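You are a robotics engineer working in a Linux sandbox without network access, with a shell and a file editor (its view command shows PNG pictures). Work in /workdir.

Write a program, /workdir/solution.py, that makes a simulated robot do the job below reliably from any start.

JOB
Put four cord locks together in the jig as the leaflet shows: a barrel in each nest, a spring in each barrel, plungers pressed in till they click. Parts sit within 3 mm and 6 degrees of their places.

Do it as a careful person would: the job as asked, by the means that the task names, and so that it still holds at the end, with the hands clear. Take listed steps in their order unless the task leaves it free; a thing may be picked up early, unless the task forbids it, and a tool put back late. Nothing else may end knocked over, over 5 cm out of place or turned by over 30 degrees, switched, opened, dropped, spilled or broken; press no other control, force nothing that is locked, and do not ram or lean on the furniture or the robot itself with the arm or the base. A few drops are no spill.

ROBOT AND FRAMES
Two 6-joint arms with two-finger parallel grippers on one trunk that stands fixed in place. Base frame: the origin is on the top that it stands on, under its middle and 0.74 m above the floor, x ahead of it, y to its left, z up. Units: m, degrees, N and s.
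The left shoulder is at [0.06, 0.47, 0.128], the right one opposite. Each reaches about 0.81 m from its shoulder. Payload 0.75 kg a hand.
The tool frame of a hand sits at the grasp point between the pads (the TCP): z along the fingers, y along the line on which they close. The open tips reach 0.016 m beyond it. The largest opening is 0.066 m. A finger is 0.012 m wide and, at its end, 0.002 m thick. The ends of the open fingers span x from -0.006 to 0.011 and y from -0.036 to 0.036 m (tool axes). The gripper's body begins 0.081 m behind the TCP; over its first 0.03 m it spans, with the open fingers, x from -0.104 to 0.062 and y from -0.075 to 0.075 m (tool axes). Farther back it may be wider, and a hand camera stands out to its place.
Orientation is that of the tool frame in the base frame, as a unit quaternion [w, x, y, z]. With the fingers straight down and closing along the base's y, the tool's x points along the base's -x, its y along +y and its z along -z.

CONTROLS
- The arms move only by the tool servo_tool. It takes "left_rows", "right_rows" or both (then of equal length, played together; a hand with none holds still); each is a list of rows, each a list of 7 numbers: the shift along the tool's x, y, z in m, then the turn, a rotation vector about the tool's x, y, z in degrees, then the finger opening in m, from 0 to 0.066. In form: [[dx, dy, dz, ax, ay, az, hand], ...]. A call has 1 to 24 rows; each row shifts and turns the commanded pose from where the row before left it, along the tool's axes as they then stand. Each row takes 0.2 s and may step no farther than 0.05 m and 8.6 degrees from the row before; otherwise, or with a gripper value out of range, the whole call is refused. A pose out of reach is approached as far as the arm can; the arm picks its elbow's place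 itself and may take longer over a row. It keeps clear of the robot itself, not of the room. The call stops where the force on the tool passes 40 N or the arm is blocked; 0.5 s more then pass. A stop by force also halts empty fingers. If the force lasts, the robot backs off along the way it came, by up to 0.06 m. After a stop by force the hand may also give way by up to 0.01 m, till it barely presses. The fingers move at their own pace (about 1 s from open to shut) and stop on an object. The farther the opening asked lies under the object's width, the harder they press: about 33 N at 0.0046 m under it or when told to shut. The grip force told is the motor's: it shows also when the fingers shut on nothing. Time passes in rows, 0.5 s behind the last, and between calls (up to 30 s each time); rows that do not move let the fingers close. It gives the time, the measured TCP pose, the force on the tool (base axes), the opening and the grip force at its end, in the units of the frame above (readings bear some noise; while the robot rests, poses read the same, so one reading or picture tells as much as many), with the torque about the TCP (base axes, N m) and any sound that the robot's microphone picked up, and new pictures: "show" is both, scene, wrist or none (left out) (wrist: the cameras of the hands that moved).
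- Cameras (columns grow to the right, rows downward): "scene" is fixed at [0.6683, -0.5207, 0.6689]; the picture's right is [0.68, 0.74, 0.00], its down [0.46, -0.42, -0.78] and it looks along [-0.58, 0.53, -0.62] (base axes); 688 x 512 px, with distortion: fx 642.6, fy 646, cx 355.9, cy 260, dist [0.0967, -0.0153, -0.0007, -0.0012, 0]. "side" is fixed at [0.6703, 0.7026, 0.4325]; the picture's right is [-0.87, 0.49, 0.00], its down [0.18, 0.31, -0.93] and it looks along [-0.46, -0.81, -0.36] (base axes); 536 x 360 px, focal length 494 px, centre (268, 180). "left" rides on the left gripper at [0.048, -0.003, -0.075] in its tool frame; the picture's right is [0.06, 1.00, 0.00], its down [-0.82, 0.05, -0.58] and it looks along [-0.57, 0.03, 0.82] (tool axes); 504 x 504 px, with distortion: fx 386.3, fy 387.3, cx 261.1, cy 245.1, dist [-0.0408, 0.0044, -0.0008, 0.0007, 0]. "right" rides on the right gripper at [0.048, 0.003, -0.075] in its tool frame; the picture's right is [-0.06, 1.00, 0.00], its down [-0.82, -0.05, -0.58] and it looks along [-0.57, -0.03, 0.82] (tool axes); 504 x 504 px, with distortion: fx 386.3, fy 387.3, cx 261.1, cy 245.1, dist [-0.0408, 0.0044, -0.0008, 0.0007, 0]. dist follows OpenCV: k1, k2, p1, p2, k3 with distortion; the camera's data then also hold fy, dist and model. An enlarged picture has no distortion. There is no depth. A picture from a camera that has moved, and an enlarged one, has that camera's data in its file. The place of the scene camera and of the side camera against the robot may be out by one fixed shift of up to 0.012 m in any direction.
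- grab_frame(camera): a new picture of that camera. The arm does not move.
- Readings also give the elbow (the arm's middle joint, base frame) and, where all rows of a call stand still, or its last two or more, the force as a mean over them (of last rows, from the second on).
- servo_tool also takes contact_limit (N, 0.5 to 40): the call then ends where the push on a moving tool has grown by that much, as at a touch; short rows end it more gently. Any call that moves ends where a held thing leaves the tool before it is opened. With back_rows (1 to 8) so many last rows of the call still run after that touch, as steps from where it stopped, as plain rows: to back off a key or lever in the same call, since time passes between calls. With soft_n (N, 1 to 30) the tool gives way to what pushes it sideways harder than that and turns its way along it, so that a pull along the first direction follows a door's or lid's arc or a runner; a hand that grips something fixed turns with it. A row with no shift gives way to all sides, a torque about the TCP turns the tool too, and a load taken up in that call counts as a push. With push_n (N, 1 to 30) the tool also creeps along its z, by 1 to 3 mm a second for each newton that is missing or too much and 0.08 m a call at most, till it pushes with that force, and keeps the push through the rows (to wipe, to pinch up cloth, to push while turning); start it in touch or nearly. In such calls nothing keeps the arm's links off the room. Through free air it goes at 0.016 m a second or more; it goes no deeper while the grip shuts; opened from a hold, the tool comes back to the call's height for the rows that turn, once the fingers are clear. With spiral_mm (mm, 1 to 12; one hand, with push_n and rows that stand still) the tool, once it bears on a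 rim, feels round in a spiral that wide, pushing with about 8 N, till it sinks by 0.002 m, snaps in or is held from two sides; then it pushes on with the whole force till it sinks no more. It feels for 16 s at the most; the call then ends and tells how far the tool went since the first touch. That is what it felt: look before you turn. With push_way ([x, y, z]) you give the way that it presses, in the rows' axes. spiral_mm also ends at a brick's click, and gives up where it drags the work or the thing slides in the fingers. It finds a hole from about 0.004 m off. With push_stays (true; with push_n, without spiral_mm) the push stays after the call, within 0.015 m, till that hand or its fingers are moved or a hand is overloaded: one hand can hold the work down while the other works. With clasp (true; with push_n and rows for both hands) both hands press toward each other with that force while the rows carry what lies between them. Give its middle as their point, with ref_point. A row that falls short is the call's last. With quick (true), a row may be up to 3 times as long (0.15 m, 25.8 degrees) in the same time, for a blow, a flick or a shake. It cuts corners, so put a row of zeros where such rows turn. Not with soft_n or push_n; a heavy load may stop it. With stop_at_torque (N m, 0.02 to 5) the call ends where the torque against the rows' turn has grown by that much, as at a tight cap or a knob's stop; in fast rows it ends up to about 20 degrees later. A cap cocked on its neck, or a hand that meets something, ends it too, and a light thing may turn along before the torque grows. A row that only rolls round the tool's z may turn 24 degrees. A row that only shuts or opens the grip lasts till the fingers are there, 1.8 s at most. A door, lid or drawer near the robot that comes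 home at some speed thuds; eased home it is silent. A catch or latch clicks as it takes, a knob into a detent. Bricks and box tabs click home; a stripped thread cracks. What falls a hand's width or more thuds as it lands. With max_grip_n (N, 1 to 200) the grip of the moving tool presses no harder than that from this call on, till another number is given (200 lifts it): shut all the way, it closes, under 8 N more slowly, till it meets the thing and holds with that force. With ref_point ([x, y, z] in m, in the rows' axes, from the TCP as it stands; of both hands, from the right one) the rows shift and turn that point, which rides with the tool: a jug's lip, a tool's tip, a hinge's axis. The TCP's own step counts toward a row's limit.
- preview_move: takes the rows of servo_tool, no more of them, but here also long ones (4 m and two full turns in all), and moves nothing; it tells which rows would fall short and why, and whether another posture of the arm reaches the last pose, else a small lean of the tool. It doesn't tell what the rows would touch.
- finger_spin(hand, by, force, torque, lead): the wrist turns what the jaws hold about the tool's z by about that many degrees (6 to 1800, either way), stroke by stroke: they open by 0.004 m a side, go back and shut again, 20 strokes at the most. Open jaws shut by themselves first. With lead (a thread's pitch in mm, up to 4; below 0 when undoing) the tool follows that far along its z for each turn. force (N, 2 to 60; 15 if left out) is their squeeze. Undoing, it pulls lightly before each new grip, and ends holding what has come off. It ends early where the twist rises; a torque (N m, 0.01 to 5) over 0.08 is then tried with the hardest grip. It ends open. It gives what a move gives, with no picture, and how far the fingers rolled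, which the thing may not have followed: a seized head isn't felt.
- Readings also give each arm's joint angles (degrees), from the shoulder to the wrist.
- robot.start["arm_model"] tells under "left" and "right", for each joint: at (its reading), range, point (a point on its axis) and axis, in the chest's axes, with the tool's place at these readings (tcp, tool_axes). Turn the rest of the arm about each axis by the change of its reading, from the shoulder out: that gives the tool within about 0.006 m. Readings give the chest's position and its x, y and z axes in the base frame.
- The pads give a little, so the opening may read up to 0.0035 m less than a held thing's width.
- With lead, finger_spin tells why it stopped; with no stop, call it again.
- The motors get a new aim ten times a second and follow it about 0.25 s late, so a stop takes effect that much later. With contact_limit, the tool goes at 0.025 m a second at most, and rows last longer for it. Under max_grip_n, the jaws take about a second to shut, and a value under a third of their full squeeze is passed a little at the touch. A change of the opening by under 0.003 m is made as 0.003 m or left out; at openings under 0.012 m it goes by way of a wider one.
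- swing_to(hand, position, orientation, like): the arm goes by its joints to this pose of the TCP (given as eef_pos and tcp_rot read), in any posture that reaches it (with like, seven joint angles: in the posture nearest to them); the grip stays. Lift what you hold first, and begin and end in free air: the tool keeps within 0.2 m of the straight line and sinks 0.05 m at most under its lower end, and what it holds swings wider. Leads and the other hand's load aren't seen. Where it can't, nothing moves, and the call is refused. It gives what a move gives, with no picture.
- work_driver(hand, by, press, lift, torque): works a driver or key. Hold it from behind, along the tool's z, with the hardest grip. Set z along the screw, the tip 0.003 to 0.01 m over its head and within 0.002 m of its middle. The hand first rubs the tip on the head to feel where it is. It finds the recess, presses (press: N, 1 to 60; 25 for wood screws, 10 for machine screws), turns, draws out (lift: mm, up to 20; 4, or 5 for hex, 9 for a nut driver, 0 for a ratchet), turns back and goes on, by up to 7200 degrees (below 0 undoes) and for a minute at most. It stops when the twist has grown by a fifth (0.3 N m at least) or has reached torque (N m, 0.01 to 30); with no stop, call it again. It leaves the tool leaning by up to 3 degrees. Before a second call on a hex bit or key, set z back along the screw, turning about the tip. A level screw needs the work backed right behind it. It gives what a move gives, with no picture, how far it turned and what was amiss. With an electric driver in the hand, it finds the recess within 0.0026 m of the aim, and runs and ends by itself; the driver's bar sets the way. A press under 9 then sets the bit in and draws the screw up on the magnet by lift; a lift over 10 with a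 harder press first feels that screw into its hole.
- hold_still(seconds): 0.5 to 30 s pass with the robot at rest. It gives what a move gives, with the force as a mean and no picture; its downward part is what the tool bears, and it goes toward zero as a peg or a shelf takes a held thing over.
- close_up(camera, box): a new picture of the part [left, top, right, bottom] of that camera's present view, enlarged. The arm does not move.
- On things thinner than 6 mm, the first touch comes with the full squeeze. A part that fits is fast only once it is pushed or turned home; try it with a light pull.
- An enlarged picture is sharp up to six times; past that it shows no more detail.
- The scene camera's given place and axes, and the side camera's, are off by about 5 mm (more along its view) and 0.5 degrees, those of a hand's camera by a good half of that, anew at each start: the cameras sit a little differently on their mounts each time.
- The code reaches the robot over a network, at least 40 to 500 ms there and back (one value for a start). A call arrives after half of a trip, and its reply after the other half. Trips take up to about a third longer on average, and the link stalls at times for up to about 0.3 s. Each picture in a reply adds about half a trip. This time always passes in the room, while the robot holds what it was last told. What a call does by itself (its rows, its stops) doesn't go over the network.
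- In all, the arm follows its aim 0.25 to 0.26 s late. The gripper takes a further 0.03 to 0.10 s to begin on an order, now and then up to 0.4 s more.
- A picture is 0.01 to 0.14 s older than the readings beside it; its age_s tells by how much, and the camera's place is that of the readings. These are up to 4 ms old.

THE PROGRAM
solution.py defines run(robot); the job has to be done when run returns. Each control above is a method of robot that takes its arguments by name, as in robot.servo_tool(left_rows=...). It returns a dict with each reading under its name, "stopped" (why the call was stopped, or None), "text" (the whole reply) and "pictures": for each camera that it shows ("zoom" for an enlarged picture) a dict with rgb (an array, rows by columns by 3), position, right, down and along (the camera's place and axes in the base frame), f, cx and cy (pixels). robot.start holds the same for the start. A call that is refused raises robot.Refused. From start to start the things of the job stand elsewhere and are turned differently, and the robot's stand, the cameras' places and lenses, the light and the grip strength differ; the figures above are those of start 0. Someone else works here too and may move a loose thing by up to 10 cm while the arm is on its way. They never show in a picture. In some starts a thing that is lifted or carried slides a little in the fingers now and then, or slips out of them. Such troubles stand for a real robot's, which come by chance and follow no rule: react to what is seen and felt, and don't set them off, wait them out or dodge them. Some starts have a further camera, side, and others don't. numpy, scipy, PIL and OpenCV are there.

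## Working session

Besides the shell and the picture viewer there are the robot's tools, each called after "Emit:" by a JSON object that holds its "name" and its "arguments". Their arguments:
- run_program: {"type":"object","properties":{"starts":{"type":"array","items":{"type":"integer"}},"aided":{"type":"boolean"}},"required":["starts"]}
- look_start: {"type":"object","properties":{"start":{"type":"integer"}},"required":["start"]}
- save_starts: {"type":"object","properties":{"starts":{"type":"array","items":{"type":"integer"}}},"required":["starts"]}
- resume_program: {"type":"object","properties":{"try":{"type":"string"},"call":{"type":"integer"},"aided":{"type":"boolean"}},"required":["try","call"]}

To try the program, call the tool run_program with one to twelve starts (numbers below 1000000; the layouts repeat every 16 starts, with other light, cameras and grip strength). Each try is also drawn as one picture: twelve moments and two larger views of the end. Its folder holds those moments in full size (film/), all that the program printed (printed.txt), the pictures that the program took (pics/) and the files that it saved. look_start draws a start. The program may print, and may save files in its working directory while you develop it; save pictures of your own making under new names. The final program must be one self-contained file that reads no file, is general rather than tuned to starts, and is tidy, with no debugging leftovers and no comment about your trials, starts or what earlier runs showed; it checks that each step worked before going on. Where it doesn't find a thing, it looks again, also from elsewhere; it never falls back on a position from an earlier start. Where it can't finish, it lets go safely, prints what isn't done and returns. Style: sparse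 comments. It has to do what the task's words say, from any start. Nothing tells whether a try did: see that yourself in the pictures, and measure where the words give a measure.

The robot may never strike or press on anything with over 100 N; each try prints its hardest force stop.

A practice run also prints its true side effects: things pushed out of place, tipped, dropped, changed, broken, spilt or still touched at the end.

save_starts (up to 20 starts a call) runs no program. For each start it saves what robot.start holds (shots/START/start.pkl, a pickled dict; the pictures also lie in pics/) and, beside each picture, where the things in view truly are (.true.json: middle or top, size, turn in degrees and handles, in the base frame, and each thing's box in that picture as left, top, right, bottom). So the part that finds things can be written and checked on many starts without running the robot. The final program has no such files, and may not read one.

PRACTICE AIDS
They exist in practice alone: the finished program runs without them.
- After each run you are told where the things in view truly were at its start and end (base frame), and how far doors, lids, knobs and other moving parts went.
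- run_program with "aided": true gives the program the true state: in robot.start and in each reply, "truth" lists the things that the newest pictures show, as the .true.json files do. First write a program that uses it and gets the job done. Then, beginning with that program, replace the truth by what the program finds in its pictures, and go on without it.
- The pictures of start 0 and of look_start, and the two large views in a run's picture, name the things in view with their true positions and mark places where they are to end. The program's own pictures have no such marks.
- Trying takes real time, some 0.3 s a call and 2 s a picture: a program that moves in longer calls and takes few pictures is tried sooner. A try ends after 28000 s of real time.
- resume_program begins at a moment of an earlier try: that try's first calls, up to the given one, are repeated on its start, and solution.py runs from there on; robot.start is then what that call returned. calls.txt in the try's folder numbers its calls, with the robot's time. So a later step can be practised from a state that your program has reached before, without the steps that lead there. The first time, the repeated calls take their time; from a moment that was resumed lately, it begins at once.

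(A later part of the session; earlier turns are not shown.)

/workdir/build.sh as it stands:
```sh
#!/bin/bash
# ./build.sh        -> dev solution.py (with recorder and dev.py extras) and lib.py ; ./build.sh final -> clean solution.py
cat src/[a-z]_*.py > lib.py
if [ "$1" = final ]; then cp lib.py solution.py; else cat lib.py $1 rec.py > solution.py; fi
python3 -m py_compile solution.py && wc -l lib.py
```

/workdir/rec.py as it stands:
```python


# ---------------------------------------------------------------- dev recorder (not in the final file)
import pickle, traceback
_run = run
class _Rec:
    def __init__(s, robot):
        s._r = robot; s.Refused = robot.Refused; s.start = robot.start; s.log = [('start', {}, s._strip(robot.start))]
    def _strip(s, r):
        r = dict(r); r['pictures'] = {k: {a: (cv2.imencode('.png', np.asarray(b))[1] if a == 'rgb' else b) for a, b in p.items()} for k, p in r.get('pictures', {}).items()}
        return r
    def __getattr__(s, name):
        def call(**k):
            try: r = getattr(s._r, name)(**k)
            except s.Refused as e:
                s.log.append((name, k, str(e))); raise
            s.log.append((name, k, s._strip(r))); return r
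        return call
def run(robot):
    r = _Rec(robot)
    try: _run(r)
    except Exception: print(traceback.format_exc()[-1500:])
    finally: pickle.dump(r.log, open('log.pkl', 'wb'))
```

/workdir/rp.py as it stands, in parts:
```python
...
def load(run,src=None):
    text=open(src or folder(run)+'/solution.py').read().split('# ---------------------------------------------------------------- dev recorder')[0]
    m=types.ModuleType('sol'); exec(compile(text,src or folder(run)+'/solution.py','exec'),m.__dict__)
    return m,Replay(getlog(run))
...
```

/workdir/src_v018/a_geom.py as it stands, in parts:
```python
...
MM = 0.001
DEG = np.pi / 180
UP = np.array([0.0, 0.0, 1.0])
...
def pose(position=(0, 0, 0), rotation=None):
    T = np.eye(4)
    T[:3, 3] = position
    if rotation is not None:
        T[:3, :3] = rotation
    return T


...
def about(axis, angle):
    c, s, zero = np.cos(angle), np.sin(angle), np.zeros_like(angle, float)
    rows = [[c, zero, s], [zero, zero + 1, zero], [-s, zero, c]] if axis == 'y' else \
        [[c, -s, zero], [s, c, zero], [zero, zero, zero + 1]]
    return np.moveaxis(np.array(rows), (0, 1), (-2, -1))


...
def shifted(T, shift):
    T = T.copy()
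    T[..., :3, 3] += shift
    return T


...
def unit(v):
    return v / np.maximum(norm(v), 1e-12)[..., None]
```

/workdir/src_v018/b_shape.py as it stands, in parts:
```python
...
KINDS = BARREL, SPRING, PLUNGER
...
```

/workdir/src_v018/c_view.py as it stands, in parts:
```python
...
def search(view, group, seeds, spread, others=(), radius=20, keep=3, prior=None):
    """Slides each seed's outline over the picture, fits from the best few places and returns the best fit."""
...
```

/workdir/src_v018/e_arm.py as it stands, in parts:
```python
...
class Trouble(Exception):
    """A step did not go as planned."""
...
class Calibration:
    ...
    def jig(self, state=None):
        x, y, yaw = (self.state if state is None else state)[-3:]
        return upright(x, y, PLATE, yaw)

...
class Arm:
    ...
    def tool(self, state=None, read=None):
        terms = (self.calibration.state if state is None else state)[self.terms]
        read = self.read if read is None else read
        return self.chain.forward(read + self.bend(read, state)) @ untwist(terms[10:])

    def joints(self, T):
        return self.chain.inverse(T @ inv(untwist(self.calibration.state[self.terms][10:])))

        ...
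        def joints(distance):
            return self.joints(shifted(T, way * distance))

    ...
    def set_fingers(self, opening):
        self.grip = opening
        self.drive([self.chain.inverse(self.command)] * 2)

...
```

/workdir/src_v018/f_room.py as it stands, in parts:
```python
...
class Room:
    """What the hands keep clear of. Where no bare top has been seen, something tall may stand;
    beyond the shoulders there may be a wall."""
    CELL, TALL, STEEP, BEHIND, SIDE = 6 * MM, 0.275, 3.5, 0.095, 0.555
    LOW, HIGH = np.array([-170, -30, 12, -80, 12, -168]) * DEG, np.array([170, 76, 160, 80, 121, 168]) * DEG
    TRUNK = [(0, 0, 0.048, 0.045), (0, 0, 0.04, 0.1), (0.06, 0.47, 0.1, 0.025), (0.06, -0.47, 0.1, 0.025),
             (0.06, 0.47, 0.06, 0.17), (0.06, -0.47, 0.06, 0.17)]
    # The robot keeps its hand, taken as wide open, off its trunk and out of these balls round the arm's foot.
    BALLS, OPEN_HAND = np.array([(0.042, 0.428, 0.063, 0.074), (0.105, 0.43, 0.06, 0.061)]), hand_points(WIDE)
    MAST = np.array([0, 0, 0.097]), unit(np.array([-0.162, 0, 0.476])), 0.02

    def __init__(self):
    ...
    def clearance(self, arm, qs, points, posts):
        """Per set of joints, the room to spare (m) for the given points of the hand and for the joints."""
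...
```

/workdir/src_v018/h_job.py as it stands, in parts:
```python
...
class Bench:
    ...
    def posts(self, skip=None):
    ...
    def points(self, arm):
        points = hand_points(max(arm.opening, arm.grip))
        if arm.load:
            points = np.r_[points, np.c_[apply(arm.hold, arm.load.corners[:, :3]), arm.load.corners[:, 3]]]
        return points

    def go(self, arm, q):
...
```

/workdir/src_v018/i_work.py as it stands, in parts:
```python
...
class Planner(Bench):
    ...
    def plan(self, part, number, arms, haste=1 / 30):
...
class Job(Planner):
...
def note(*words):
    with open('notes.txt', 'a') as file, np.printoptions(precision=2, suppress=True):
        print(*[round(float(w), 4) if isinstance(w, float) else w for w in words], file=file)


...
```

```bash
cd /workdir && cat > tmp/leant2.py <<'EOF'
import pickle,sys,re,glob,numpy as np
np.set_printoptions(precision=1,suppress=True,linewidth=200)
D=np.pi/180
for f in sorted(sum([glob.glob(f'runs/{p}*/log.pkl') for p in sys.argv[1:]],[])):
    try: log=pickle.load(open(f,'rb'))
    except Exception: continue
    st=int(re.search(r'start(\d+)',f)[1]); A=st%16 not in (1,2,4,5,8,9,12)
    a,s=('right',-1) if A else ('left',1)
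    rows=[]
    for i,(n,k,r) in enumerate(log):
        if isinstance(r,str) or a+'_joint angles' not in r: continue
        q=np.array(r[a+'_joint angles']); back=max(-q[1],0)*D; h=-s*q[0]*D
        rows.append((1000*((0.32*np.sin(back)+0.02)*np.sin(h)+0.03*abs(np.cos(h))),i,q[0],q[1],q[3],'leant' in r.get('text','')))
    rows=np.array(rows,float); b=rows[rows[:,0].argmax()]; e=rows[rows[:,4].argmax()]
    print(f[5:-8],'A' if A else 'B','behind',b[:5],'elbow',e[[1,3,4]],'LEANT' if rows[:,5].any() else '', rows[rows[:,5]>0][:,1] if rows[:,5].any() else '')
EOF
python3 tmp/leant2.py 011 015 016 017 018
```

```text
011_start0 A behind [ 95.2 141.   77.6 -12.8 133.9] elbow [138.   -6.3 138.1]  
011_start1 B behind [ 24.  181.    4.9  -8.8  81.9] elbow [153.  -22.4 159.2] LEANT [159. 160.]
011_start11 A behind [ 95.  132.   51.6 -14.  136.6] elbow [141.   -6.8 140.2]  
011_start14 A behind [104.4 235.  109.7 -14.5 130.3] elbow [244.   -5.3 138.9] LEANT [235. 236.]
011_start2 B behind [ 24.9 514.    4.5  -7.9  82. ] elbow [283.   -4.6 143.5]  
011_start5 B behind [24.5 25.   4.5 -8.8 82.2] elbow [138.  -12.7 140.5]  
015_start0 A behind [ 80.5  84.   45.6 -11.4 109.6] elbow [232.   -3.4 136.2]  
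015_start1 B behind [ 24.6 587.   13.3   2.   72.2] elbow [359.   -9.5 144. ]  
015_start11 A behind [ 91.8 184.   50.  -13.5 135.5] elbow [180.   -8.  141.1]  
015_start2 B behind [ 24.6 599.    4.7  -8.1  81.7] elbow [227.   -7.9 142.7]  
015_start4 B behind [ 25.7 316.    3.5  -8.8  81.9] elbow [177.   -7.9 141.7]  
015_start5 B behind [ 24.  543.    4.7  -9.3  82.5] elbow [383.   -7.7 143.2]  
015_start8 B behind [27.8  1.   3.1 -3.4 76.4] elbow [421.   -9.6 145.6]  
015_start9 B behind [25.6 49.   3.5 -9.2 82.4] elbow [254.   -6.7 144. ]  
016_start10 A behind [ 80.7 174.   65.7  -9.9 129.7] elbow [388.   -3.4 139.4]  
016_start12 B behind [ 58.1  41.  -10.1 -26.5  65.8] elbow [317.   -8.  144.9]  
016_start13 A behind [ 86.9 373.   85.8 -11.7 138.7] elbow [387.   -6.8 146.1]  
016_start15 A behind [ 79.5 394.   97.9 -10.1 134.1] elbow [390.   -5.2 140.6]  
016_start18 B behind [ 24.7 590.    4.7  -7.8  81.2] elbow [393.   -4.3 142.6]  
016_start20 B behind [ 25.  244.    4.   -9.1  82.6] elbow [192.   -0.8 144.7]  
016_start3 A behind [ 93.6 208.   47.4 -14.4 134.8] elbow [204.   -7.1 138.5] LEANT [208. 210.]
016_start30 A behind [ 82.4 284.   86.1 -10.9 133.1] elbow [295.   -4.9 139. ]  
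016_start6 A behind [ 76.8 301.   90.3 -10.2 132.5] elbow [394.   -3.6 139.2]  
016_start7 A behind [ 88.1 396.   62.1 -11.5 134.2] elbow [408.   -5.5 139.7]  
017_start12 B behind [ 88.6 426.  -19.4 -30.3  91.7] elbow [397.   -4.5 142.6]  
017_start16 A behind [ 77.  172.   84.6  -9.8 131.2] elbow [184.   -4.  136.7]  
017_start17 B behind [23.6  3.   5.6 -8.  81.8] elbow [397.   -5.4 143.9]  
017_start21 B behind [29.5  1.   0.7 -3.4 76.3] elbow [147.   -9.1 145. ]  
017_start22 A behind [ 81.6  56.   85.4 -10.7 109.8] elbow [387.   -2.8 138.8]  
017_start24 B behind [23.3  3.   5.8 -8.  82. ] elbow [379.   -8.2 144.4]  
017_start25 B behind [ 24.  425.    5.   -8.5  81.8] elbow [218.   -6.7 143.9]  
017_start27 A behind [ 90.4 166.   50.4 -13.1 134.4] elbow [177.   -7.2 140.2]  
017_start28 B behind [ 41.7   0.   -6.7 -14.8  92.6] elbow [132.   -8.2 145.2]  
017_start36 B behind [ 24.5 488.    4.5  -8.8  82.3] elbow [179.   -8.7 142.1]  
017_start6 A behind [ 82.7  56.   85.4 -10.9 109.8] elbow [403.   -3.5 139.2]  
018_start12 B behind [ 24.4 420.    4.6  -8.7  82.3] elbow [138.   -8.6 145.1]  
018_start16 A behind [ 77.8 292.   82.3  -9.8 131.1] elbow [177.   -3.4 135.9]  
018_start19 A behind [ 83.3 361.  109.8 -10.4 132. ] elbow [373.   -3.8 137.4]  
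018_start23 A behind [ 87.5 182.   76.3 -11.3 133.8] elbow [196.   -4.4 139.1]  
018_start26 A behind [ 81.7 128.   65.6 -10.1 129.4] elbow [376.   -4.6 139.6]  
018_start29 A behind [ 80.  168.   53.8 -10.3 130.4] elbow [378.   -4.4 139.7]  
018_start31 A behind [ 92.2 211.   50.6 -13.5 135.7] elbow [382.   -5.3 141.2] LEANT [211. 214.]
018_start33 B behind [23.8 31.   5.4 -7.9 81.3] elbow [398.   -4.9 144.3]  
018_start34 B behind [ 24.8 731.    4.5  -8.1  82.4] elbow [505.   -4.4 143. ]  
018_start50 B behind [26.   1.   5.7 -3.4 76.4] elbow [427.   -3.2 142.4]  
```

```bash
cd /workdir && for b in 0.095 0.078 0.07; do echo "BEHIND $b"; sed "s/^m.note=.*/m.note=lambda *a:None; m.Room.BEHIND=$b/" tmp/t.py > tmp/t_b.py; ./py tmp/t_b.py 0 3 6 7 10 11 13 14 15; done
```

```text
BEHIND 0.095
0 
3 p3l(27,289) 0.8/3.4 t16
6 
7 
10 
11 s0r(-26,-71) 1.9/3.5 t24
13 
14 p3l(143,314) 1.1/3.4 t16
15 
BEHIND 0.078
0 
3 p2l(191,314) 0.8/3.4 t16 | p3l(27,289) 1.8/4.9 t24
6 p3l(169,295) 0.8/3.4 t16
7 
10 
11 s0r(-26,-71) 1.9/3.5 t24
13 
14 p3l(143,314) 1.8/4.9 t24
15 
BEHIND 0.07
0 p3l(157,299) 1.8/3.3 t-24
3 p0l(210,202) 0.2/6.2 t-8 | p2l(191,314) 0.8/3.4 t16 | p3l(27,289) 1.8/4.9 t24
6 p3l(169,295) 0.8/3.4 t16
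7 
10 
11 s0r(-26,-71) 1.9/3.5 t24
13 
14 p3l(143,314) 1.8/4.9 t24
15 
```

```bash
cd /workdir && sed -i 's/3.5, 0.095, 0.555/3.5, 0.078, 0.555/' src/f_room.py && ./build.sh; for r in 19 23 34 50; do echo "=== $r"; grep -B16 -A0 -E "TROUBLE the (plunger|barrel) did not go in" runs/018_start$r/notes.txt | cut -c1-150; done; echo; grep -B12 -A8 "grip missed" runs/018_start50/notes.txt | cut -c1-150
```

```text
1668 lib.py
=== 19
   lower 19.9 0.0 [0.02 0.12] 0.0734 [2.2 0.7 7.7]
   lower 16.7 0.7 [ 1.24 -0.81] 0.2731 [1.5 0.8 7.2]
   lower 12.3 0.3 [-0.74  0.86] 0.2825 [ 2.  -1.   6.8]
   lower 8.7 0.7 [0.36 0.16] 0.312 [2.4 1.  8.8]
   lower 5.4 1.5 [0.16 0.17] 0.2387 [1.7 0.9 8.1]
   lower 0.9 1.0 [ 0.02 -1.25] 0.5235 [1.4 1.3 6.3]
   lower -1.1 0.0 [ 0.5 -0.7] 0.5283 [3.5 1.3 7.5]
grip plunger left 0.0196 0.021 16.2923 [-0.17 -1.69 -0.74 -0.04 -0.09 -0.46]
   load 0.5962 0.5962 [-0.21  0.04 -0.08  0.04 -0.06 -0.33]
   lower 14.8 0.0 [-0.91  1.17] 0.3547 [-0.6 -1.5  4.7]
   lower 10.6 0.0 [0.83 0.56] 0.2687 [-1.3  4.3  3.3]
   lower 9.0 0.9 [ 1.71 -1.24] 0.4452 [ 2.6 -6.4  7.7]
   lower 8.9 3.3 [ 1.7  -1.15] 0.4246 [ 1.7 -2.6  9.2]
   lower 8.8 5.7 [ 1.61 -1.04] 0.3231 [ 2.3 -3.2  9.3]
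   lower 8.7 8.1 [ 1.53 -0.84] 0.499 [ 1.7 -5.  12.3]
insert plunger left 2 30.174 21.5 17.3191 16.3232 78.4563
TROUBLE the plunger did not go in
=== 23
   lower 21.4 0.5 [0.26 0.79] 0.4218 [3.  1.9 5.9]
   lower 17.8 1.0 [ 0.03 -0.14] 0.1866 [1.7 2.4 5.6]
   lower 12.6 0.0 [-1.49 -0.61] 0.5643 [0.  1.4 5.8]
   lower 8.1 0.0 [-1.89 -1.3 ] 0.606 [-2.1 -4.3  3.3]
   lower 2.5 0.0 [-0.86 -0.76] 0.3894 [-2.  -2.2  2.6]
   lower 0.9 0.9 [-0.87 -0.06] 0.401 [-4.  -8.4  3.3]
   lower -0.9 0.0 [-1.29 -0.66] 0.5259 [ -6.2 -11.3   3.3]
grip barrel right 0.0201 0.021 16.026 [-0.6  -1.19 -1.06  0.37 -0.18  0.33]
   load 0.8096 0.8096 [-0.06 -0.02 -0.78  0.09 -0.22  0.12]
   lower 14.5 0.0 [-0.06 -1.95] 0.3452 [-0.5  0.2  3.5]
   lower 11.8 0.0 [ 0.35 -1.33] 0.2245 [-0.4  1.   4.8]
   lower 10.7 1.4 [ 0.45 -0.62] 0.2246 [ -1.7 -14.8   4.3]
   lower 9.6 2.7 [0.04 0.29] 0.1533 [ 1.1 -4.   8.5]
   lower 9.2 4.8 [-0.06  0.69] 0.2954 [ -1.2 -11.    6. ]
   lower 9.1 7.2 [-0.05  0.69] 0.2896 [ 0.5 -4.2  6.8]
insert barrel right 3 9.5724 0.5 14.0543 15.3909 59.5992
TROUBLE the barrel did not go in
=== 34
   lower 16.2 1.4 [0.36 0.03] 0.2741 [ 0.5 -2.3  7. ]
   lower 11.5 0.7 [ 0.18 -0.25] 0.337 [ 1.2 -1.8  7. ]
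   lower 7.9 1.1 [0.07 0.41] 0.2943 [ 0.1 -1.   6.9]
   lower 3.2 0.4 [-0.02 -0.27] 0.2432 [ 0.9 -1.   7.7]
   lower 0.7 1.0 [0.   0.79] 0.3346 [ 0.6 -2.1  6. ]
grip barrel left 0.0201 0.021 16.252 [ 1.02 -0.42  0.27 -0.13  0.32 -0.14]
   load 0.8599 0.8599 [ 0.3   0.14  0.02 -0.45  0.23  0.21]
   lower 18.6 0.2 [0.12 0.03] 0.1359 [-0.2 -1.3  5.7]
   lower 16.8 0.9 [ 0.21 -0.3 ] 0.2115 [ 0.  -0.9  6. ]
   lower 14.3 0.9 [ 0.31 -0.74] 0.2596 [-0.4 -2.1  4.8]
   lower 10.7 0.0 [-0.76  0.92] 0.3289 [-0.1 -3.   5.4]
   lower 9.9 1.7 [-0.54  0.92] 0.4027 [-0.5 -1.   7.6]
   lower 9.7 4.0 [-0.48  0.7 ] 0.1396 [-1.7  3.4  8.3]
   lower 9.6 6.4 [-0.38  0.6 ] 0.1398 [-1.2  3.5  9.1]
   lower 9.5 8.7 [-0.06  0.4 ] 0.2596 [-1.3  4.1 10.3]
insert barrel left 1 9.9532 0.5 16.9949 16.1065 90.7966
TROUBLE the barrel did not go in
=== 50
   lower 20.2 0.9 [0.15 0.77] 0.3472 [0.2 2.3 6.6]
   lower 16.3 1.1 [-0.68 -0.81] 0.1059 [0.3 1.7 5.9]
   lower 11.2 0.0 [-0.07 -0.4 ] 0.2065 [-1.5  0.8  5.4]
   lower 7.4 0.1 [ 0.31 -0.48] 0.1998 [1.1 1.6 5.9]
   lower 2.9 0.0 [-0.89 -0.11] 0.4143 [0.5 0.1 5. ]
   lower 0.0 0.0 [0.04 0.25] 0.2383 [2.1 2.1 6.3]
grip plunger right 0.0197 0.021 1.0566 [-0.59 -0.55 -0.14  0.05 -0.18 -0.22]
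   load 0.6284 0.6284 [ 0.24 -0.17 -0.62  0.11  0.61 -0.25]
   lower 14.5 0.0 [-0.37 -2.4 ] 0.5992 [0.1 3.  2.9]
   lower 12.6 0.6 [-0.93 -1.08] 0.3711 [-1.9 -4.7  2.9]
   lower 10.9 0.0 [-0.43  1.83] 0.4787 [0.1 5.  5.5]
   lower 10.2 1.8 [-0.54  1.65] 0.471 [-1.3 -5.8  4.5]
   lower 10.1 4.2 [-0.44  1.55] 0.4713 [ 0.   7.7 10.8]
   lower 9.8 6.4 [-0.63  1.13] 0.5248 [ 0.8 11.4 11.4]
   lower 9.8 8.9 [-0.93  0.61] 0.3393 [ 0.6 13.2 13. ]
insert plunger right 1 31.2577 21.5 19.7652 1.6958 66.1473
TROUBLE the plunger did not go in

   ring 40 0.4424
fill spring 1 [0.4  4.96 0.91]
   lower 27.4 0.0 [0.27 0.73] 0.29 [-0.5 -1.2  5.8]
   lower 23.1 0.0 [ 0.42 -0.31] 0.2185 [ 0.  -0.8  5.4]
   lower 19.4 0.3 [0.4  0.25] 0.2161 [-0.1 -2.   6.3]
   lower 14.3 0.0 [0.01 1.32] 0.6153 [-0.9  5.9  1.4]
   lower 12.7 2.4 [ 0.53 -1.81] 0.3196 [ 1.4 -1.9  6.2]
   lower 8.8 2.5 [ 0.22 -0.05] 0.3137 [ 0.6 -0.1  5. ]
   lower 3.9 1.5 [ 0.22 -0.09] 0.1714 [ 0.5 -1.9  6. ]
   lower 0.9 2.4 [-0.31  0.18] 0.0985 [ 1.5 -3.   5.8]
   lower -1.1 0.0 [-0.32  0.36] 0.1014 [ 0.1 -2.1  6.2]
grip spring left 0.0 0.0126 0.2149 [-0.63 -0.16 -1.23  0.03 -0.08 -0.06]
TROUBLE the grip missed the spring
   ring 40 0.0501
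   ring 40 0.0358
   ring 40 0.0191
   ring 40 0.0732
fill spring 1 [5.03 0.77 0.27]
TROUBLE the spring is not where it was seen
   ring 40 0.0604
   ring 40 0.0223
```

```bash
cd /workdir && cat tmp/moves.py; ./py tmp/moves.py 018_start50 018_start33 018_start23 018_start34 2>&1 | cut -c1-200 | head -40
```

```text
from rp import *
import sys
for run in sys.argv[1:]:
    log=getlog(run); first=None
    known=[]
    for n,(nm,k,r) in enumerate(log):
        if isinstance(r,str): continue
        if 'left_eef_pos' in r: last=r
        for t in things(r):
            if 'cord lock' not in t['name'] and 'spring' not in t['name']: continue
            c=np.array(t['centre'])*1000
            held=any(np.linalg.norm(np.array(last[h+'_eef_pos'])*1000-c)<40 and last[h+'_opening']<0.0235 for h in ('left','right'))
            if held or (abs(c[0]-125)<5 and -80<c[1]<130 and c[2]>20): continue
            if not any(nm2==t['name'] and np.linalg.norm(c2-c)<2.5 for nm2,c2 in known):
                known.append((t['name'],c))
                if n>60: print(run,n,t['name'],c,t.get('yaw'),t.get('tilt'))
018_start50 291 steel spring [ 33. 185.   8.] -58.0 0
018_start50 542 steel spring [124.  68.  20.] 2.0 0
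018_start50 716 steel spring [125. -44.  20.] -166.0 0
018_start33 426 steel spring [228.  69.   8.] 169.0 0
018_start33 505 steel spring [124. 124.  20.] -47.0 0
018_start33 561 steel spring [125.  68.  20.] 8.0 0
018_start33 599 steel spring [124.  12.  20.] -132.0 0
018_start33 645 steel spring [125. -44.  20.] 1.0 0
018_start23 424 cord lock plunger [271. 234.  14.] 135.0 0
018_start23 425 cord lock plunger [296. 250.  14.] 154.0 0
018_start23 461 steel spring [125. -74.  20.] -150.0 0
018_start23 510 steel spring [126. -18.  20.] -60.0 0
018_start23 552 steel spring [127.  37.  20.] -176.0 0
018_start23 597 steel spring [126.  93.  20.] -14.0 0
018_start34 84 cord lock barrel [-53.  82.  16.] -63.0 0
018_start34 578 steel spring [125. 124.  20.] -165.0 0
018_start34 624 steel spring [124.  68.  20.] 0.0 0
018_start34 671 steel spring [123.  11.  20.] 21.0 0
018_start34 782 steel spring [124. -43.  20.] 42.0 0
```

```bash
cd /workdir && cat > inj.py <<'EOF'


# ---------------------------------------------------------------- dev only: lets one part of each kind go in mid-air, to try the recovery
_pick = Job.pick
def _pick2(self, plan):
    _pick(self, plan)
    if not hasattr(self, 'inj'):
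        s = self.robot.start
        self.inj_r = np.random.default_rng(int(1e4 * (abs(s['right_eef_pos'][1]) + abs(s['left_eef_pos'][1]) + s['left_eef_pos'][0])))
        self.inj = {kind: int(self.inj_r.integers(1, 5)) for kind in KINDS}
    arm, kind = plan.arm, plan.part.kind
    self.inj[kind] -= 1
    if self.inj[kind] == 0:
        T = arm.tool()
        toward = unit((self.calibration.jig()[:3, 3] - T[:3, 3]) * (1, 1, 0))
        for _ in range(20):
            G = shifted(T @ pose(rotation=about('y', self.inj_r.uniform(-25, 25) * DEG)), toward * self.inj_r.uniform(0, 0.04) + UP * self.inj_r.uniform(0, 0.03))
            if self.room.clearance(arm, [arm.joints(G)], self.points(arm), self.posts())[0] > 0.01:
                self.go(arm, arm.joints(G))
                break
        arm.set_fingers(arm.width + 8 * MM)
        arm.set_fingers(0)
        note('INJECTED DROP', kind.name, arm.tool()[:3, 3] / MM)
        arm.astray = True
        raise Trouble('injected')
Job.pick = _pick2
EOF
./build.sh inj.py
```

```text
1668 lib.py
```

Emit:
{"name": "run_program", "arguments": {"starts": [3,31,0,13,1,5,9,10], "aided": true}}

```text
start 3: the program ran to its end; ended at 848 s after 452 calls; force stops 0; side effects: none; picture: runs/019_start3/film.png
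truly, at the start (base frame, m): cord lock barrel middle [0.265, -0.283, 0.016], turned 96.0 degrees; steel spring middle [0.059, -0.191, 0.008], turned 62.0 degrees; cord lock barrel middle [0.27, -0.114, 0.016], turned 80.0 degrees; steel spring middle [0.044, -0.102, 0.008], turned 115.0 degrees; cord lock barrel middle [0.235, -0.21, 0.016], turned 64.0 degrees; steel spring middle [-0.034, -0.255, 0.008], turned 66.0 degrees; cord lock barrel middle [0.159, -0.159, 0.016], turned 97.0 degrees; steel spring middle [-0.019, -0.14, 0.008], turned 70.0 degrees; cord lock plunger middle [0.21, 0.202, 0.014], turned 120.0 degrees; cord lock plunger middle [0.191, 0.314, 0.014], turned 121.0 degrees; cord lock plunger middle [0.043, 0.221, 0.014], turned 85.0 degrees; cord lock plunger middle [0.027, 0.289, 0.014], turned 79.0 degrees
truly, at the end (base frame, m): cord lock barrel middle [0.126, -0.074, 0.026], turned -90.0 degrees; steel spring middle [0.059, -0.191, 0.008], turned 62.0 degrees; cord lock barrel middle [0.173, -0.134, 0.015], turned 109.0 degrees; steel spring middle [0.044, -0.102, 0.008], turned 115.0 degrees; cord lock barrel middle [0.126, 0.038, 0.026], turned -90.0 degrees; steel spring middle [-0.034, -0.255, 0.008], turned 66.0 degrees; cord lock barrel middle [0.126, 0.094, 0.026], turned -90.0 degrees; steel spring middle [-0.019, -0.14, 0.008], turned 70.0 degrees; cord lock plunger middle [0.21, 0.202, 0.014], turned 120.0 degrees; cord lock plunger middle [0.191, 0.314, 0.014], turned 121.0 degrees; cord lock plunger middle [0.043, 0.221, 0.014], turned 85.0 degrees; cord lock plunger middle [0.027, 0.289, 0.014], turned 79.0 degrees
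Stopped: no barrel could be put into nest 2
Not done: the barrel in nest 2, the spring in nest 1, the spring in nest 2, the spring in nest 3, the spring in nest 4, the plunger in nest 1, the plunger in nest 2, the plunger in nest 3, the plunger in nest 4

start 31: the program ran to its end; ended at 901 s after 664 calls; force stops 4, the hardest at 43 N; side effects: none; picture: runs/019_start31/film.png
truly, at the start (base frame, m): cord lock barrel middle [0.284, -0.261, 0.016], turned 104.0 degrees; cord lock barrel middle [0.207, -0.089, 0.016], turned 60.0 degrees; steel spring middle [0.097, -0.229, 0.008], turned 98.0 degrees; cord lock barrel middle [0.284, -0.184, 0.016], turned 47.0 degrees; cord lock barrel middle [0.257, -0.087, 0.016], turned 61.0 degrees; steel spring middle [-0.02, -0.206, 0.008], turned 92.0 degrees; cord lock plunger middle [0.046, 0.094, 0.014], turned 115.0 degrees; cord lock plunger middle [0.2, 0.293, 0.014], turned 121.0 degrees; cord lock plunger middle [0.191, 0.198, 0.014], turned 71.0 degrees; cord lock plunger middle [0.146, 0.19, 0.014], turned 100.0 degrees
truly, at the end (base frame, m): cord lock barrel middle [0.25, -0.117, 0.011], turned -112.0 degrees; steel spring middle [0.137, -0.277, 0.008], turned 125.0 degrees; cord lock barrel middle [0.126, -0.074, 0.026], turned 90.0 degrees; steel spring middle [0.097, -0.229, 0.008], turned 98.0 degrees; cord lock barrel middle [0.126, 0.038, 0.026], turned -90.0 degrees; steel spring middle [0.005, -0.285, 0.008], turned 60.0 degrees; cord lock barrel middle [0.126, 0.094, 0.026], turned 90.0 degrees; steel spring middle [-0.02, -0.206, 0.008], turned 92.0 degrees; cord lock plunger middle [0.046, 0.094, 0.014], turned 115.0 degrees; cord lock plunger middle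 [0.2, 0.293, 0.014], turned 121.0 degrees; cord lock plunger middle [0.191, 0.198, 0.014], turned 71.0 degrees; cord lock plunger middle [0.146, 0.19, 0.014], turned 100.0 degrees
Stopped: no barrel could be put into nest 1
Not done: the barrel in nest 1, the barrel in nest 2, the spring in nest 1, the spring in nest 2, the spring in nest 3, the spring in nest 4, the plunger in nest 1, the plunger in nest 2, the plunger in nest 3, the plunger in nest 4

start 0: the program ran to its end; ended at 1186 s after 897 calls; force stops 0; side effects: none; picture: runs/019_start0/film.png
truly, at the start (base frame, m): cord lock barrel middle [0.288, -0.237, 0.016], turned 109.0 degrees; steel spring middle [-0.015, -0.148, 0.008], turned 99.0 degrees; cord lock barrel middle [0.276, -0.179, 0.016], turned 135.0 degrees; steel spring middle [0.188, -0.098, 0.008], turned 99.0 degrees; cord lock barrel middle [0.136, -0.252, 0.016], turned 48.0 degrees; steel spring middle [0.043, -0.157, 0.008], turned 91.0 degrees; cord lock barrel middle [0.24, -0.125, 0.016], turned 111.0 degrees; steel spring middle [0.095, -0.213, 0.008], turned 61.0 degrees; cord lock plunger middle [0.238, 0.206, 0.014], turned 92.0 degrees; cord lock plunger middle [0.041, 0.203, 0.014], turned 71.0 degrees; cord lock plunger middle [0.183, 0.211, 0.014], turned 86.0 degrees; cord lock plunger middle [0.157, 0.299, 0.014], turned 94.0 degrees
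truly, at the end (base frame, m): cord lock barrel middle [0.126, -0.074, 0.026], turned -90.0 degrees; cord lock barrel middle [0.126, -0.018, 0.026], turned -90.0 degrees; steel spring middle [0.126, 0.094, 0.021], turned -170.0 degrees; cord lock barrel middle [0.126, 0.038, 0.026], turned -90.0 degrees; cord lock barrel middle [0.126, 0.094, 0.026], turned 90.0 degrees; steel spring middle [0.126, -0.074, 0.021], turned -114.0 degrees; cord lock plunger middle [0.126, -0.074, 0.043], turned -91.0 degrees; cord lock plunger middle [0.126, -0.018, 0.043], turned -89.0 degrees; cord lock plunger middle [0.126, 0.094, 0.043], turned -90.0 degrees; cord lock plunger middle [0.126, 0.038, 0.043], turned -90.0 degrees
All four cord locks are put together.

start 13: the program ran to its end; ended at 1156 s after 836 calls; force stops 0; side effects: none; picture: runs/019_start13/film.png
truly, at the start (base frame, m): cord lock barrel middle [0.284, -0.167, 0.016], turned 82.0 degrees; steel spring middle [-0.017, -0.203, 0.008], turned 123.0 degrees; cord lock barrel middle [0.206, -0.136, 0.016], turned 75.0 degrees; steel spring middle [0.159, -0.175, 0.008], turned 55.0 degrees; cord lock barrel middle [0.182, -0.263, 0.016], turned 99.0 degrees; steel spring middle [0.122, -0.286, 0.008], turned 114.0 degrees; cord lock barrel middle [0.228, -0.182, 0.016], turned 111.0 degrees; steel spring middle [0.034, -0.211, 0.008], turned 58.0 degrees; cord lock plunger middle [0.062, 0.15, 0.014], turned 106.0 degrees; cord lock plunger middle [0.172, 0.279, 0.014], turned 111.0 degrees; cord lock plunger middle [0.231, 0.133, 0.014], turned 74.0 degrees; cord lock plunger middle [0.191, 0.145, 0.014], turned 88.0 degrees
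truly, at the end (base frame, m): cord lock barrel middle [0.231, -0.097, 0.012], turned 26.0 degrees; steel spring middle [-0.017, -0.203, 0.008], turned 123.0 degrees; cord lock barrel middle [0.126, 0.038, 0.026], turned -90.0 degrees; steel spring middle [0.159, -0.175, 0.008], turned 55.0 degrees; cord lock barrel middle [0.126, -0.018, 0.026], turned 91.0 degrees; steel spring middle [0.122, -0.286, 0.008], turned 114.0 degrees; cord lock barrel middle [0.126, 0.094, 0.026], turned 90.0 degrees; steel spring middle [0.034, -0.211, 0.008], turned 58.0 degrees; cord lock plunger middle [0.062, 0.15, 0.014], turned 106.0 degrees; cord lock plunger middle [0.172, 0.279, 0.014], turned 111.0 degrees; cord lock plunger middle [0.231, 0.133, 0.014], turned 74.0 degrees; cord lock plunger middle [0.191, 0.145, 0.014], turned 88.0 degrees
Stopped: no barrel could be put into nest 1
Not done: the barrel in nest 1, the spring in nest 1, the spring in nest 2, the spring in nest 3, the spring in nest 4, the plunger in nest 1, the plunger in nest 2, the plunger in nest 3, the plunger in nest 4

start 1: the program ran to its end; ended at 856 s after 497 calls; force stops 0; side effects: none; picture: runs/019_start1/film.png
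truly, at the start (base frame, m): cord lock barrel middle [-0.001, 0.338, 0.016], turned -119.0 degrees; cord lock barrel middle [-0.018, 0.244, 0.016], turned -91.0 degrees; steel spring middle [0.253, 0.102, 0.008], turned -75.0 degrees; cord lock barrel middle [0.031, 0.188, 0.016], turned -95.0 degrees; steel spring middle [0.208, 0.333, 0.008], turned -79.0 degrees; cord lock barrel middle [0.086, 0.277, 0.016], turned -112.0 degrees; steel spring middle [0.264, 0.177, 0.008], turned -97.0 degrees; cord lock plunger middle [-0.002, -0.17, 0.014], turned -114.0 degrees; cord lock plunger middle [0.178, -0.098, 0.014], turned -92.0 degrees; cord lock plunger middle [0.276, -0.145, 0.014], turned -88.0 degrees; cord lock plunger middle [0.041, -0.09, 0.014], turned -58.0 degrees; shock cord reel middle [0.5, -0.43, 0.043], turned 30.0 degrees; shock cord reel middle [0.52, -0.31, 0.043], turned 154.0 degrees; leaflet middle [0.447, 0.153, 0.133], turned -79.0 degrees
truly, at the end (base frame, m): cord lock barrel middle [0.04, 0.333, 0.012], turned 27.0 degrees; cord lock barrel middle [0.124, 0.012, 0.026], turned 90.0 degrees; steel spring middle [0.253, 0.102, 0.008], turned -75.0 degrees; cord lock barrel middle [0.124, -0.044, 0.026], turned 90.0 degrees; steel spring middle [0.208, 0.333, 0.008], turned -79.0 degrees; cord lock barrel middle [0.124, 0.068, 0.026], turned -90.0 degrees; steel spring middle [0.264, 0.177, 0.008], turned -97.0 degrees; cord lock plunger middle [-0.002, -0.17, 0.014], turned -114.0 degrees; cord lock plunger middle [0.178, -0.098, 0.014], turned -92.0 degrees; cord lock plunger middle [0.276, -0.145, 0.014], turned -88.0 degrees; cord lock plunger middle [0.041, -0.09, 0.014], turned -58.0 degrees; shock cord reel middle [0.5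, -0.43, 0.043], turned 30.0 degrees; shock cord reel middle [0.52, -0.31, 0.043], turned 154.0 degrees; leaflet middle [0.447, 0.153, 0.133], turned -79.0 degrees
Stopped: no barrel could be put into nest 4
Not done: the barrel in nest 4, the spring in nest 1, the spring in nest 2, the spring in nest 3, the spring in nest 4, the plunger in nest 1, the plunger in nest 2, the plunger in nest 3, the plunger in nest 4

start 5: the program ran to its end; ended at 1401 s after 783 calls; force stops 0; side effects: none; picture: runs/019_start5/film.png
truly, at the start (base frame, m): cord lock barrel middle [0.14, 0.339, 0.016], turned -92.0 degrees; steel spring middle [0.039, 0.234, 0.008], turned -116.0 degrees; cord lock barrel middle [0.016, 0.165, 0.016], turned -106.0 degrees; cord lock barrel middle [-0.005, 0.29, 0.016], turned -74.0 degrees; steel spring middle [0.152, 0.266, 0.008], turned -122.0 degrees; cord lock barrel middle [0.108, 0.24, 0.016], turned -87.0 degrees; steel spring middle [0.12, 0.295, 0.008], turned -111.0 degrees; cord lock plunger middle [0.028, -0.147, 0.014], turned -101.0 degrees; cord lock plunger middle [0.097, -0.197, 0.014], turned -110.0 degrees; cord lock plunger middle [0.089, -0.144, 0.014], turned -69.0 degrees; cord lock plunger middle [0.118, -0.241, 0.014], turned -51.0 degrees; shock cord reel middle [0.5, -0.43, 0.043], turned 30.0 degrees; shock cord reel middle [0.52, -0.31, 0.043], turned 154.0 degrees; leaflet middle [0.328, -0.008, 0.133], turned -92.0 degrees
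truly, at the end (base frame, m): cord lock barrel middle [0.124, 0.012, 0.026], turned 90.0 degrees; steel spring middle [0.039, 0.234, 0.008], turned -116.0 degrees; cord lock barrel middle [0.124, -0.044, 0.026], turned -90.0 degrees; steel spring middle [0.033, 0.116, 0.008], turned -61.0 degrees; cord lock barrel middle [0.124, 0.068, 0.026], turned -90.0 degrees; steel spring middle [0.152, 0.266, 0.008], turned -122.0 degrees; cord lock barrel middle [0.078, 0.187, 0.015], turned -25.0 degrees; steel spring middle [0.12, 0.295, 0.008], turned -111.0 degrees; cord lock plunger middle [0.028, -0.147, 0.014], turned -101.0 degrees; cord lock plunger middle [0.097, -0.197, 0.014], turned -110.0 degrees; cord lock plunger middle [0.089, -0.144, 0.014], turned -69.0 degrees; cord lock plunger middle [0.118, -0.241, 0.014], turned -51.0 degrees; shock cord reel middle [0.5, -0.43, 0.043], turned 30.0 degrees; shock cord reel middle [0.52, -0.31, 0.043], turned 154.0 degrees
Stopped: no barrel could be put into nest 4
Not done: the barrel in nest 3, the barrel in nest 4, the spring in nest 1, the spring in nest 2, the spring in nest 3, the spring in nest 4, the plunger in nest 1, the plunger in nest 2, the plunger in nest 3, the plunger in nest 4

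start 9: the program ran to its end; ended at 1014 s after 493 calls; force stops 0; side effects: none; picture: runs/019_start9/film.png
truly, at the start (base frame, m): cord lock barrel middle [0.124, 0.342, 0.016], turned -75.0 degrees; steel spring middle [0.097, 0.279, 0.008], turned -114.0 degrees; cord lock barrel middle [-0.023, 0.133, 0.016], turned -82.0 degrees; steel spring middle [0.261, 0.195, 0.008], turned -126.0 degrees; cord lock barrel middle [-0.001, 0.204, 0.016], turned -69.0 degrees; steel spring middle [0.263, 0.303, 0.008], turned -53.0 degrees; cord lock barrel middle [0.028, 0.114, 0.016], turned -50.0 degrees; steel spring middle [0.207, 0.105, 0.008], turned -77.0 degrees; cord lock plunger middle [0.193, -0.171, 0.014], turned -69.0 degrees; cord lock plunger middle [0.078, -0.235, 0.014], turned -114.0 degrees; cord lock plunger middle [0.022, -0.116, 0.014], turned -104.0 degrees; cord lock plunger middle [0.154, -0.266, 0.014], turned -63.0 degrees; shock cord reel middle [0.5, -0.43, 0.043], turned 30.0 degrees; shock cord reel middle [0.52, -0.31, 0.043], turned 154.0 degrees; leaflet middle [0.454, 0.037, 0.133], turned -96.0 degrees
truly, at the end (base frame, m): cord lock barrel middle [0.124, 0.068, 0.026], turned 90.0 degrees; steel spring middle [0.097, 0.279, 0.008], turned -114.0 degrees; cord lock barrel middle [0.124, 0.012, 0.026], turned -90.0 degrees; steel spring middle [0.261, 0.195, 0.008], turned -126.0 degrees; cord lock barrel middle [0.124, -0.044, 0.026], turned 90.0 degrees; steel spring middle [0.263, 0.303, 0.008], turned -53.0 degrees; cord lock barrel middle [-0.043, 0.086, 0.011], turned 117.0 degrees; steel spring middle [0.207, 0.105, 0.008], turned -77.0 degrees; cord lock plunger middle [0.193, -0.171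, 0.014], turned -69.0 degrees; cord lock plunger middle [0.078, -0.235, 0.014], turned -114.0 degrees; cord lock plunger middle [0.022, -0.116, 0.014], turned -104.0 degrees; cord lock plunger middle [0.154, -0.266, 0.014], turned -63.0 degrees; shock cord reel middle [0.5, -0.43, 0.043], turned 30.0 degrees; shock cord reel middle [0.52, -0.31, 0.043], turned 154.0 degrees
Stopped: no barrel could be put into nest 4
Not done: the barrel in nest 4, the spring in nest 1, the spring in nest 2, the spring in nest 3, the spring in nest 4, the plunger in nest 1, the plunger in nest 2, the plunger in nest 3, the plunger in nest 4

start 10: the program ran to its end; ended at 2090 s after 1556 calls; force stops 0; side effects: none; picture: runs/019_start10/film.png
truly, at the start (base frame, m): cord lock barrel middle [0.244, -0.269, 0.016], turned 59.0 degrees; steel spring middle [0.119, -0.215, 0.008], turned 62.0 degrees; cord lock barrel middle [0.274, -0.068, 0.016], turned 84.0 degrees; steel spring middle [0.139, -0.159, 0.008], turned 67.0 degrees; cord lock barrel middle [0.224, -0.176, 0.016], turned 108.0 degrees; steel spring middle [0.123, -0.287, 0.008], turned 56.0 degrees; cord lock barrel middle [0.172, -0.233, 0.016], turned 98.0 degrees; steel spring middle [0.055, -0.175, 0.008], turned 99.0 degrees; cord lock plunger middle [0.064, 0.144, 0.014], turned 94.0 degrees; cord lock plunger middle [0.069, 0.208, 0.014], turned 126.0 degrees; cord lock plunger middle [0.041, 0.091, 0.014], turned 115.0 degrees; cord lock plunger middle [0.227, 0.245, 0.014], turned 69.0 degrees
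truly, at the end (base frame, m): cord lock barrel middle [0.126, 0.038, 0.026], turned 90.0 degrees; steel spring middle [0.126, 0.038, 0.021], turned -151.0 degrees; cord lock barrel middle [0.126, -0.018, 0.026], turned 90.0 degrees; steel spring middle [0.125, 0.095, 0.021], turned 131.0 degrees; cord lock barrel middle [0.126, -0.074, 0.026], turned 90.0 degrees; steel spring middle [0.125, -0.018, 0.021], turned 2.0 degrees; cord lock barrel middle [0.126, 0.094, 0.026], turned -90.0 degrees; steel spring middle [0.126, -0.075, 0.021], turned -125.0 degrees; cord lock plunger middle [0.126, -0.018, 0.043], turned 91.0 degrees; cord lock plunger middle [0.126, 0.038, 0.043], turned -89.0 degrees; cord lock plunger middle [0.126, -0.074, 0.043], turned 90.0 degrees; cord lock plunger middle [0.28, 0.166, 0.01], turned -143.0 degrees
Stopped: no plunger could be put into nest 4
Not done: the plunger in nest 4
```

```bash
cd /workdir; for r in 3 31 13; do echo "=== $r"; grep -v -E "^   (lower|ring|seated)" runs/019_start$r/notes.txt | sed -n '/INJECTED/,$p' | cut -c1-130 | head -48; done
```

```text
=== 3
INJECTED DROP barrel [ 236.93 -102.64   93.04]
TROUBLE injected
lost barrel
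fill barrel 3 [4.   9.17]
grip barrel right 0.0202 0.021 16.1336 [ 0.5   0.46 -0.2  -0.04 -0.04  0.06]
   load 0.8896 0.8896 [-0.21 -0.04  0.05 -0.43 -0.19 -0.04]
insert barrel right 3 0.6956 0.5 7.1351 15.3535 59.8508
fill barrel 2 [3.49]
grip barrel right 0.0228 0.024 7.8772 [ 0.08 -1.14  0.33  0.15 -0.03 -0.42]
   load 0.8973 0.8973 [-0.2  -0.01  0.28 -0.08  0.06  0.16]
insert barrel right 2 -0.019 0.5 7.9056 8.2327 58.0676
fill barrel 0 []
fill barrel 0 [3.9]
grip barrel right 0.0198 0.021 8.0515 [ 1.37 -0.39 -0.38 -0.11  0.16 -0.13]
   load 0.831 0.831 [-0.23  0.04  0.47 -0.24  0.1   0.18]
insert barrel right 0 0.8631 0.5 8.1703 7.8771 99.3484
fill barrel 1 []
fill barrel 1 []
fill barrel 1 []
fill barrel 1 [0.21]
TROUBLE the barrel is not where it was seen
fill barrel 1 []
fill barrel 1 [13.03]
TROUBLE the barrel is not where it was seen
fill barrel 1 []
fill barrel 1 [13.]
TROUBLE the barrel is not where it was seen
fill barrel 1 []
fill barrel 1 [13.07]
TROUBLE the barrel is not where it was seen
fill barrel 1 []
fill barrel 1 []
fill barrel 1 [12.79]
TROUBLE the barrel is not where it was seen
fill barrel 1 []
fill barrel 1 [12.62]
TROUBLE the barrel is not where it was seen
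fill barrel 1 []
fill barrel 1 [12.86]
TROUBLE the barrel is not where it was seen
fill barrel 1 []
fill barrel 1 [12.7]
TROUBLE the barrel is not where it was seen
fill barrel 1 []
=== 31
INJECTED DROP barrel [178.85 -60.25  83.21]
TROUBLE injected
lost barrel
fill barrel 3 [8.72 3.75]
grip barrel right 0.0201 0.021 16.0167 [ 0.12 -0.79  0.01  0.    0.14 -0.08]
   load 0.8203 0.8203 [-0.14  0.05 -0.57 -0.17  0.15  0.06]
insert barrel right 3 1.084 0.5 6.8936 15.8565 60.2045
fill barrel 2 [1.95]
grip barrel right 0.0228 0.024 8.0596 [-0.85  0.8  -0.22  0.11  0.04 -0.22]
   load 0.881 0.881 [ 0.03 -0.02  0.77 -0.25  0.03 -0.04]
insert barrel right 2 0.0632 0.5 8.0144 8.0534 57.1067
fill barrel 0 [0.29]
grip barrel right 0.0228 0.024 0.1736 [-1.15 -0.14 -3.12 -0.13 -0.08  0.08]
   load 0.4716 0.4716 [-0.19 -0.07  0.51 -0.11  0.25  0.13]
insert barrel right 0 0.8732 0.5 6.1082 0.1702 93.3367
GONE barrel 0
fill barrel 0 []
fill barrel 0 [10.04]
grip barrel right 0.0201 0.021 8.7291 [-0.62 -0.21 -0.38  0.18 -0.4   0.29]
   load 0.6945 0.6945 [-0.41 -0.08 -0.15  0.41  0.2  -0.01]
insert barrel right 0 30.0626 0.5 37.0276 7.2844 83.0174
TROUBLE the barrel did not go in
   load 0.7 0.7222 [ 0.02 -0.05 -0.61 -0.3   1.9   0.04]
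TROUBLE stopped in row 2 (right hand): the force on the tool passed its limit at 40 N (the readings are from after the stop); the 
   load 0.7587 0.7587 [ 0.39  0.09 -1.17 -0.33  0.37  0.22]
insert barrel right 0 30.9259 0.5 36.1265 5.0246 85.1425
TROUBLE the barrel did not go in
set down barrel [  36. -144.    0.] 0.0
   load 0.7651 0.7651 [ 0.23 -0.02 -0.72 -0.38 -0.18 -0.11]
fill barrel 0 [0.46]
grip barrel right 0.0231 0.024 0.251 [-0.72 -0.23 -1.13 -0.22 -0.11 -0.03]
   load 0.7875 0.7875 [ 1.05 -0.11  0.74  0.27  0.4   0.08]
insert barrel right 0 31.33 0.5 38.7285 0.8109 90.6372
TROUBLE the barrel did not go in
TROUBLE stopped in row 1 (right hand): the force on the tool passed its limit at 40 N (the readings are from after the stop); the 
   load 0.7883 0.7883 [-0.1  -0.01  0.17 -0.17 -0.05  0.15]
TROUBLE stopped in row 2 (right hand): the force on the tool passed its limit at 42 N (the readings are from after the stop); the 
   load 0.7949 0.7949 [ 0.03  0.   -0.05  0.06 -0.12  0.07]
TROUBLE stopped in row 5 (right hand): the force on the tool passed its limit at 43 N (the readings are from after the stop); the 
set down barrel [ 252. -144.    0.] 0.0
   load 0.7999 0.7999 [-0.04  0.11 -0.03 -0.43 -0.15 -0.13]
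fill barrel 0 [0.04]
grip barrel right 0.0228 0.024 0.4406 [ 0.89 -0.37 -0.11 -0.09  0.03 -0.1 ]
   load 0.7854 0.7854 [-0.24 -0.1   2.09  0.15  2.52 -0.11]
   load 0.444 0.768 [ 0.67  0.02  0.21 -0.17  8.34  0.18]
   load 0.5189 0.7928 [ 0.47 -0.02 -0.09  0.18  4.61  0.01]
insert barrel right 0 14.2043 0.5 22.9141 18.2414 89.3172
TROUBLE the barrel did not go in
=== 13
INJECTED DROP barrel [ 256.6  -139.17   92.73]
TROUBLE injected
lost barrel
fill barrel 1 [1.92]
grip barrel right 0.0232 0.024 16.0008 [ 0.18 -1.1  -0.34 -0.04  0.28 -0.06]
   load 0.8163 0.8163 [ 0.24 -0.08 -0.51  0.42  0.2   0.27]
insert barrel right 1 1.1123 0.5 6.674 15.7355 74.3496
fill barrel 0 []
fill barrel 0 []
fill barrel 0 []
fill barrel 0 []
fill barrel 0 [12.88]
grip barrel right 0.0198 0.021 37.9601 [-2.7   4.2   0.52 -0.86 -0.18  0.44]
set down barrel [ 292. -144.   12.] 90.0
   load 0.7899 0.7899 [-0.84  0.11  0.2  -0.17 -0.33 -0.41]
fill barrel 0 [12.75]
TROUBLE the barrel is not where it was seen
fill barrel 0 []
fill barrel 0 [14.44]
TROUBLE the hand did not get over the barrel
fill barrel 0 [16.26]
grip barrel right 0.02 0.021 39.9502 [ 0.38 -0.82  0.61  0.22 -0.23 -0.29]
set down barrel [ 292. -168.   12.] 90.0
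   load 0.8105 0.8105 [ 1.76 -0.05 -0.93  0.2   1.71  0.41]
fill barrel 0 [12.56]
grip barrel right 0.02 0.021 38.053 [ 1.02  0.2  -0.26  0.04 -0.09 -0.03]
set down barrel [241.86 -88.    12.  ] 90.0
   load 0.754 0.754 [ 0.42  0.01 -0.08 -0.13 -0.1   0.68]
fill barrel 0 [12.58]
grip barrel right 0.02 0.021 38.1218 [-1.43 -0.37 -1.2   0.04 -0.4   0.24]
set down barrel [ 241.86 -112.     12.  ] 90.0
   load 0.764 0.764 [ 1.31 -0.03  0.15 -0.12 -0.15  0.5 ]
fill barrel 0 [12.81]
grip barrel right 0.02 0.021 38.0029 [ 0.96 -0.37 -0.47  0.07 -0.18  0.3 ]
set down barrel [ 265.86 -136.     12.  ] 90.0
   load 0.7468 0.7468 [ 0.08 -0.03 -0.5  -0.12 -0.13 -0.22]
fill barrel 0 [12.63]
grip barrel right 0.02 0.021 38.2567 [-0.07 -1.39 -0.47  0.16  0.15  0.15]
set down barrel [ 265.86 -136.     12.  ] 90.0
   load 0.7662 0.7662 [ 0.27 -0.02 -0.35 -0.17  0.45  0.09]
fill barrel 0 [12.6]
grip barrel right 0.02 0.021 38.4777 [-0.16  0.7   0.53 -0.1  -0.23 -0.08]
set down barrel [ 265.86 -136.     12.  ] 90.0
   load 0.752 0.752 [ 0.46 -0.04 -0.74  0.05  0.3  -0.19]
fill barrel 0 [12.54]
grip barrel right 0.02 0.021 38.2357 [-0.34  0.41  0.39 -0.09 -0.15  0.12]
set down barrel [ 289.86 -160.     12.  ] 90.0
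   load 0.8083 0.8083 [ 1.12  0.01 -0.3  -0.31  0.19  0.49]
```

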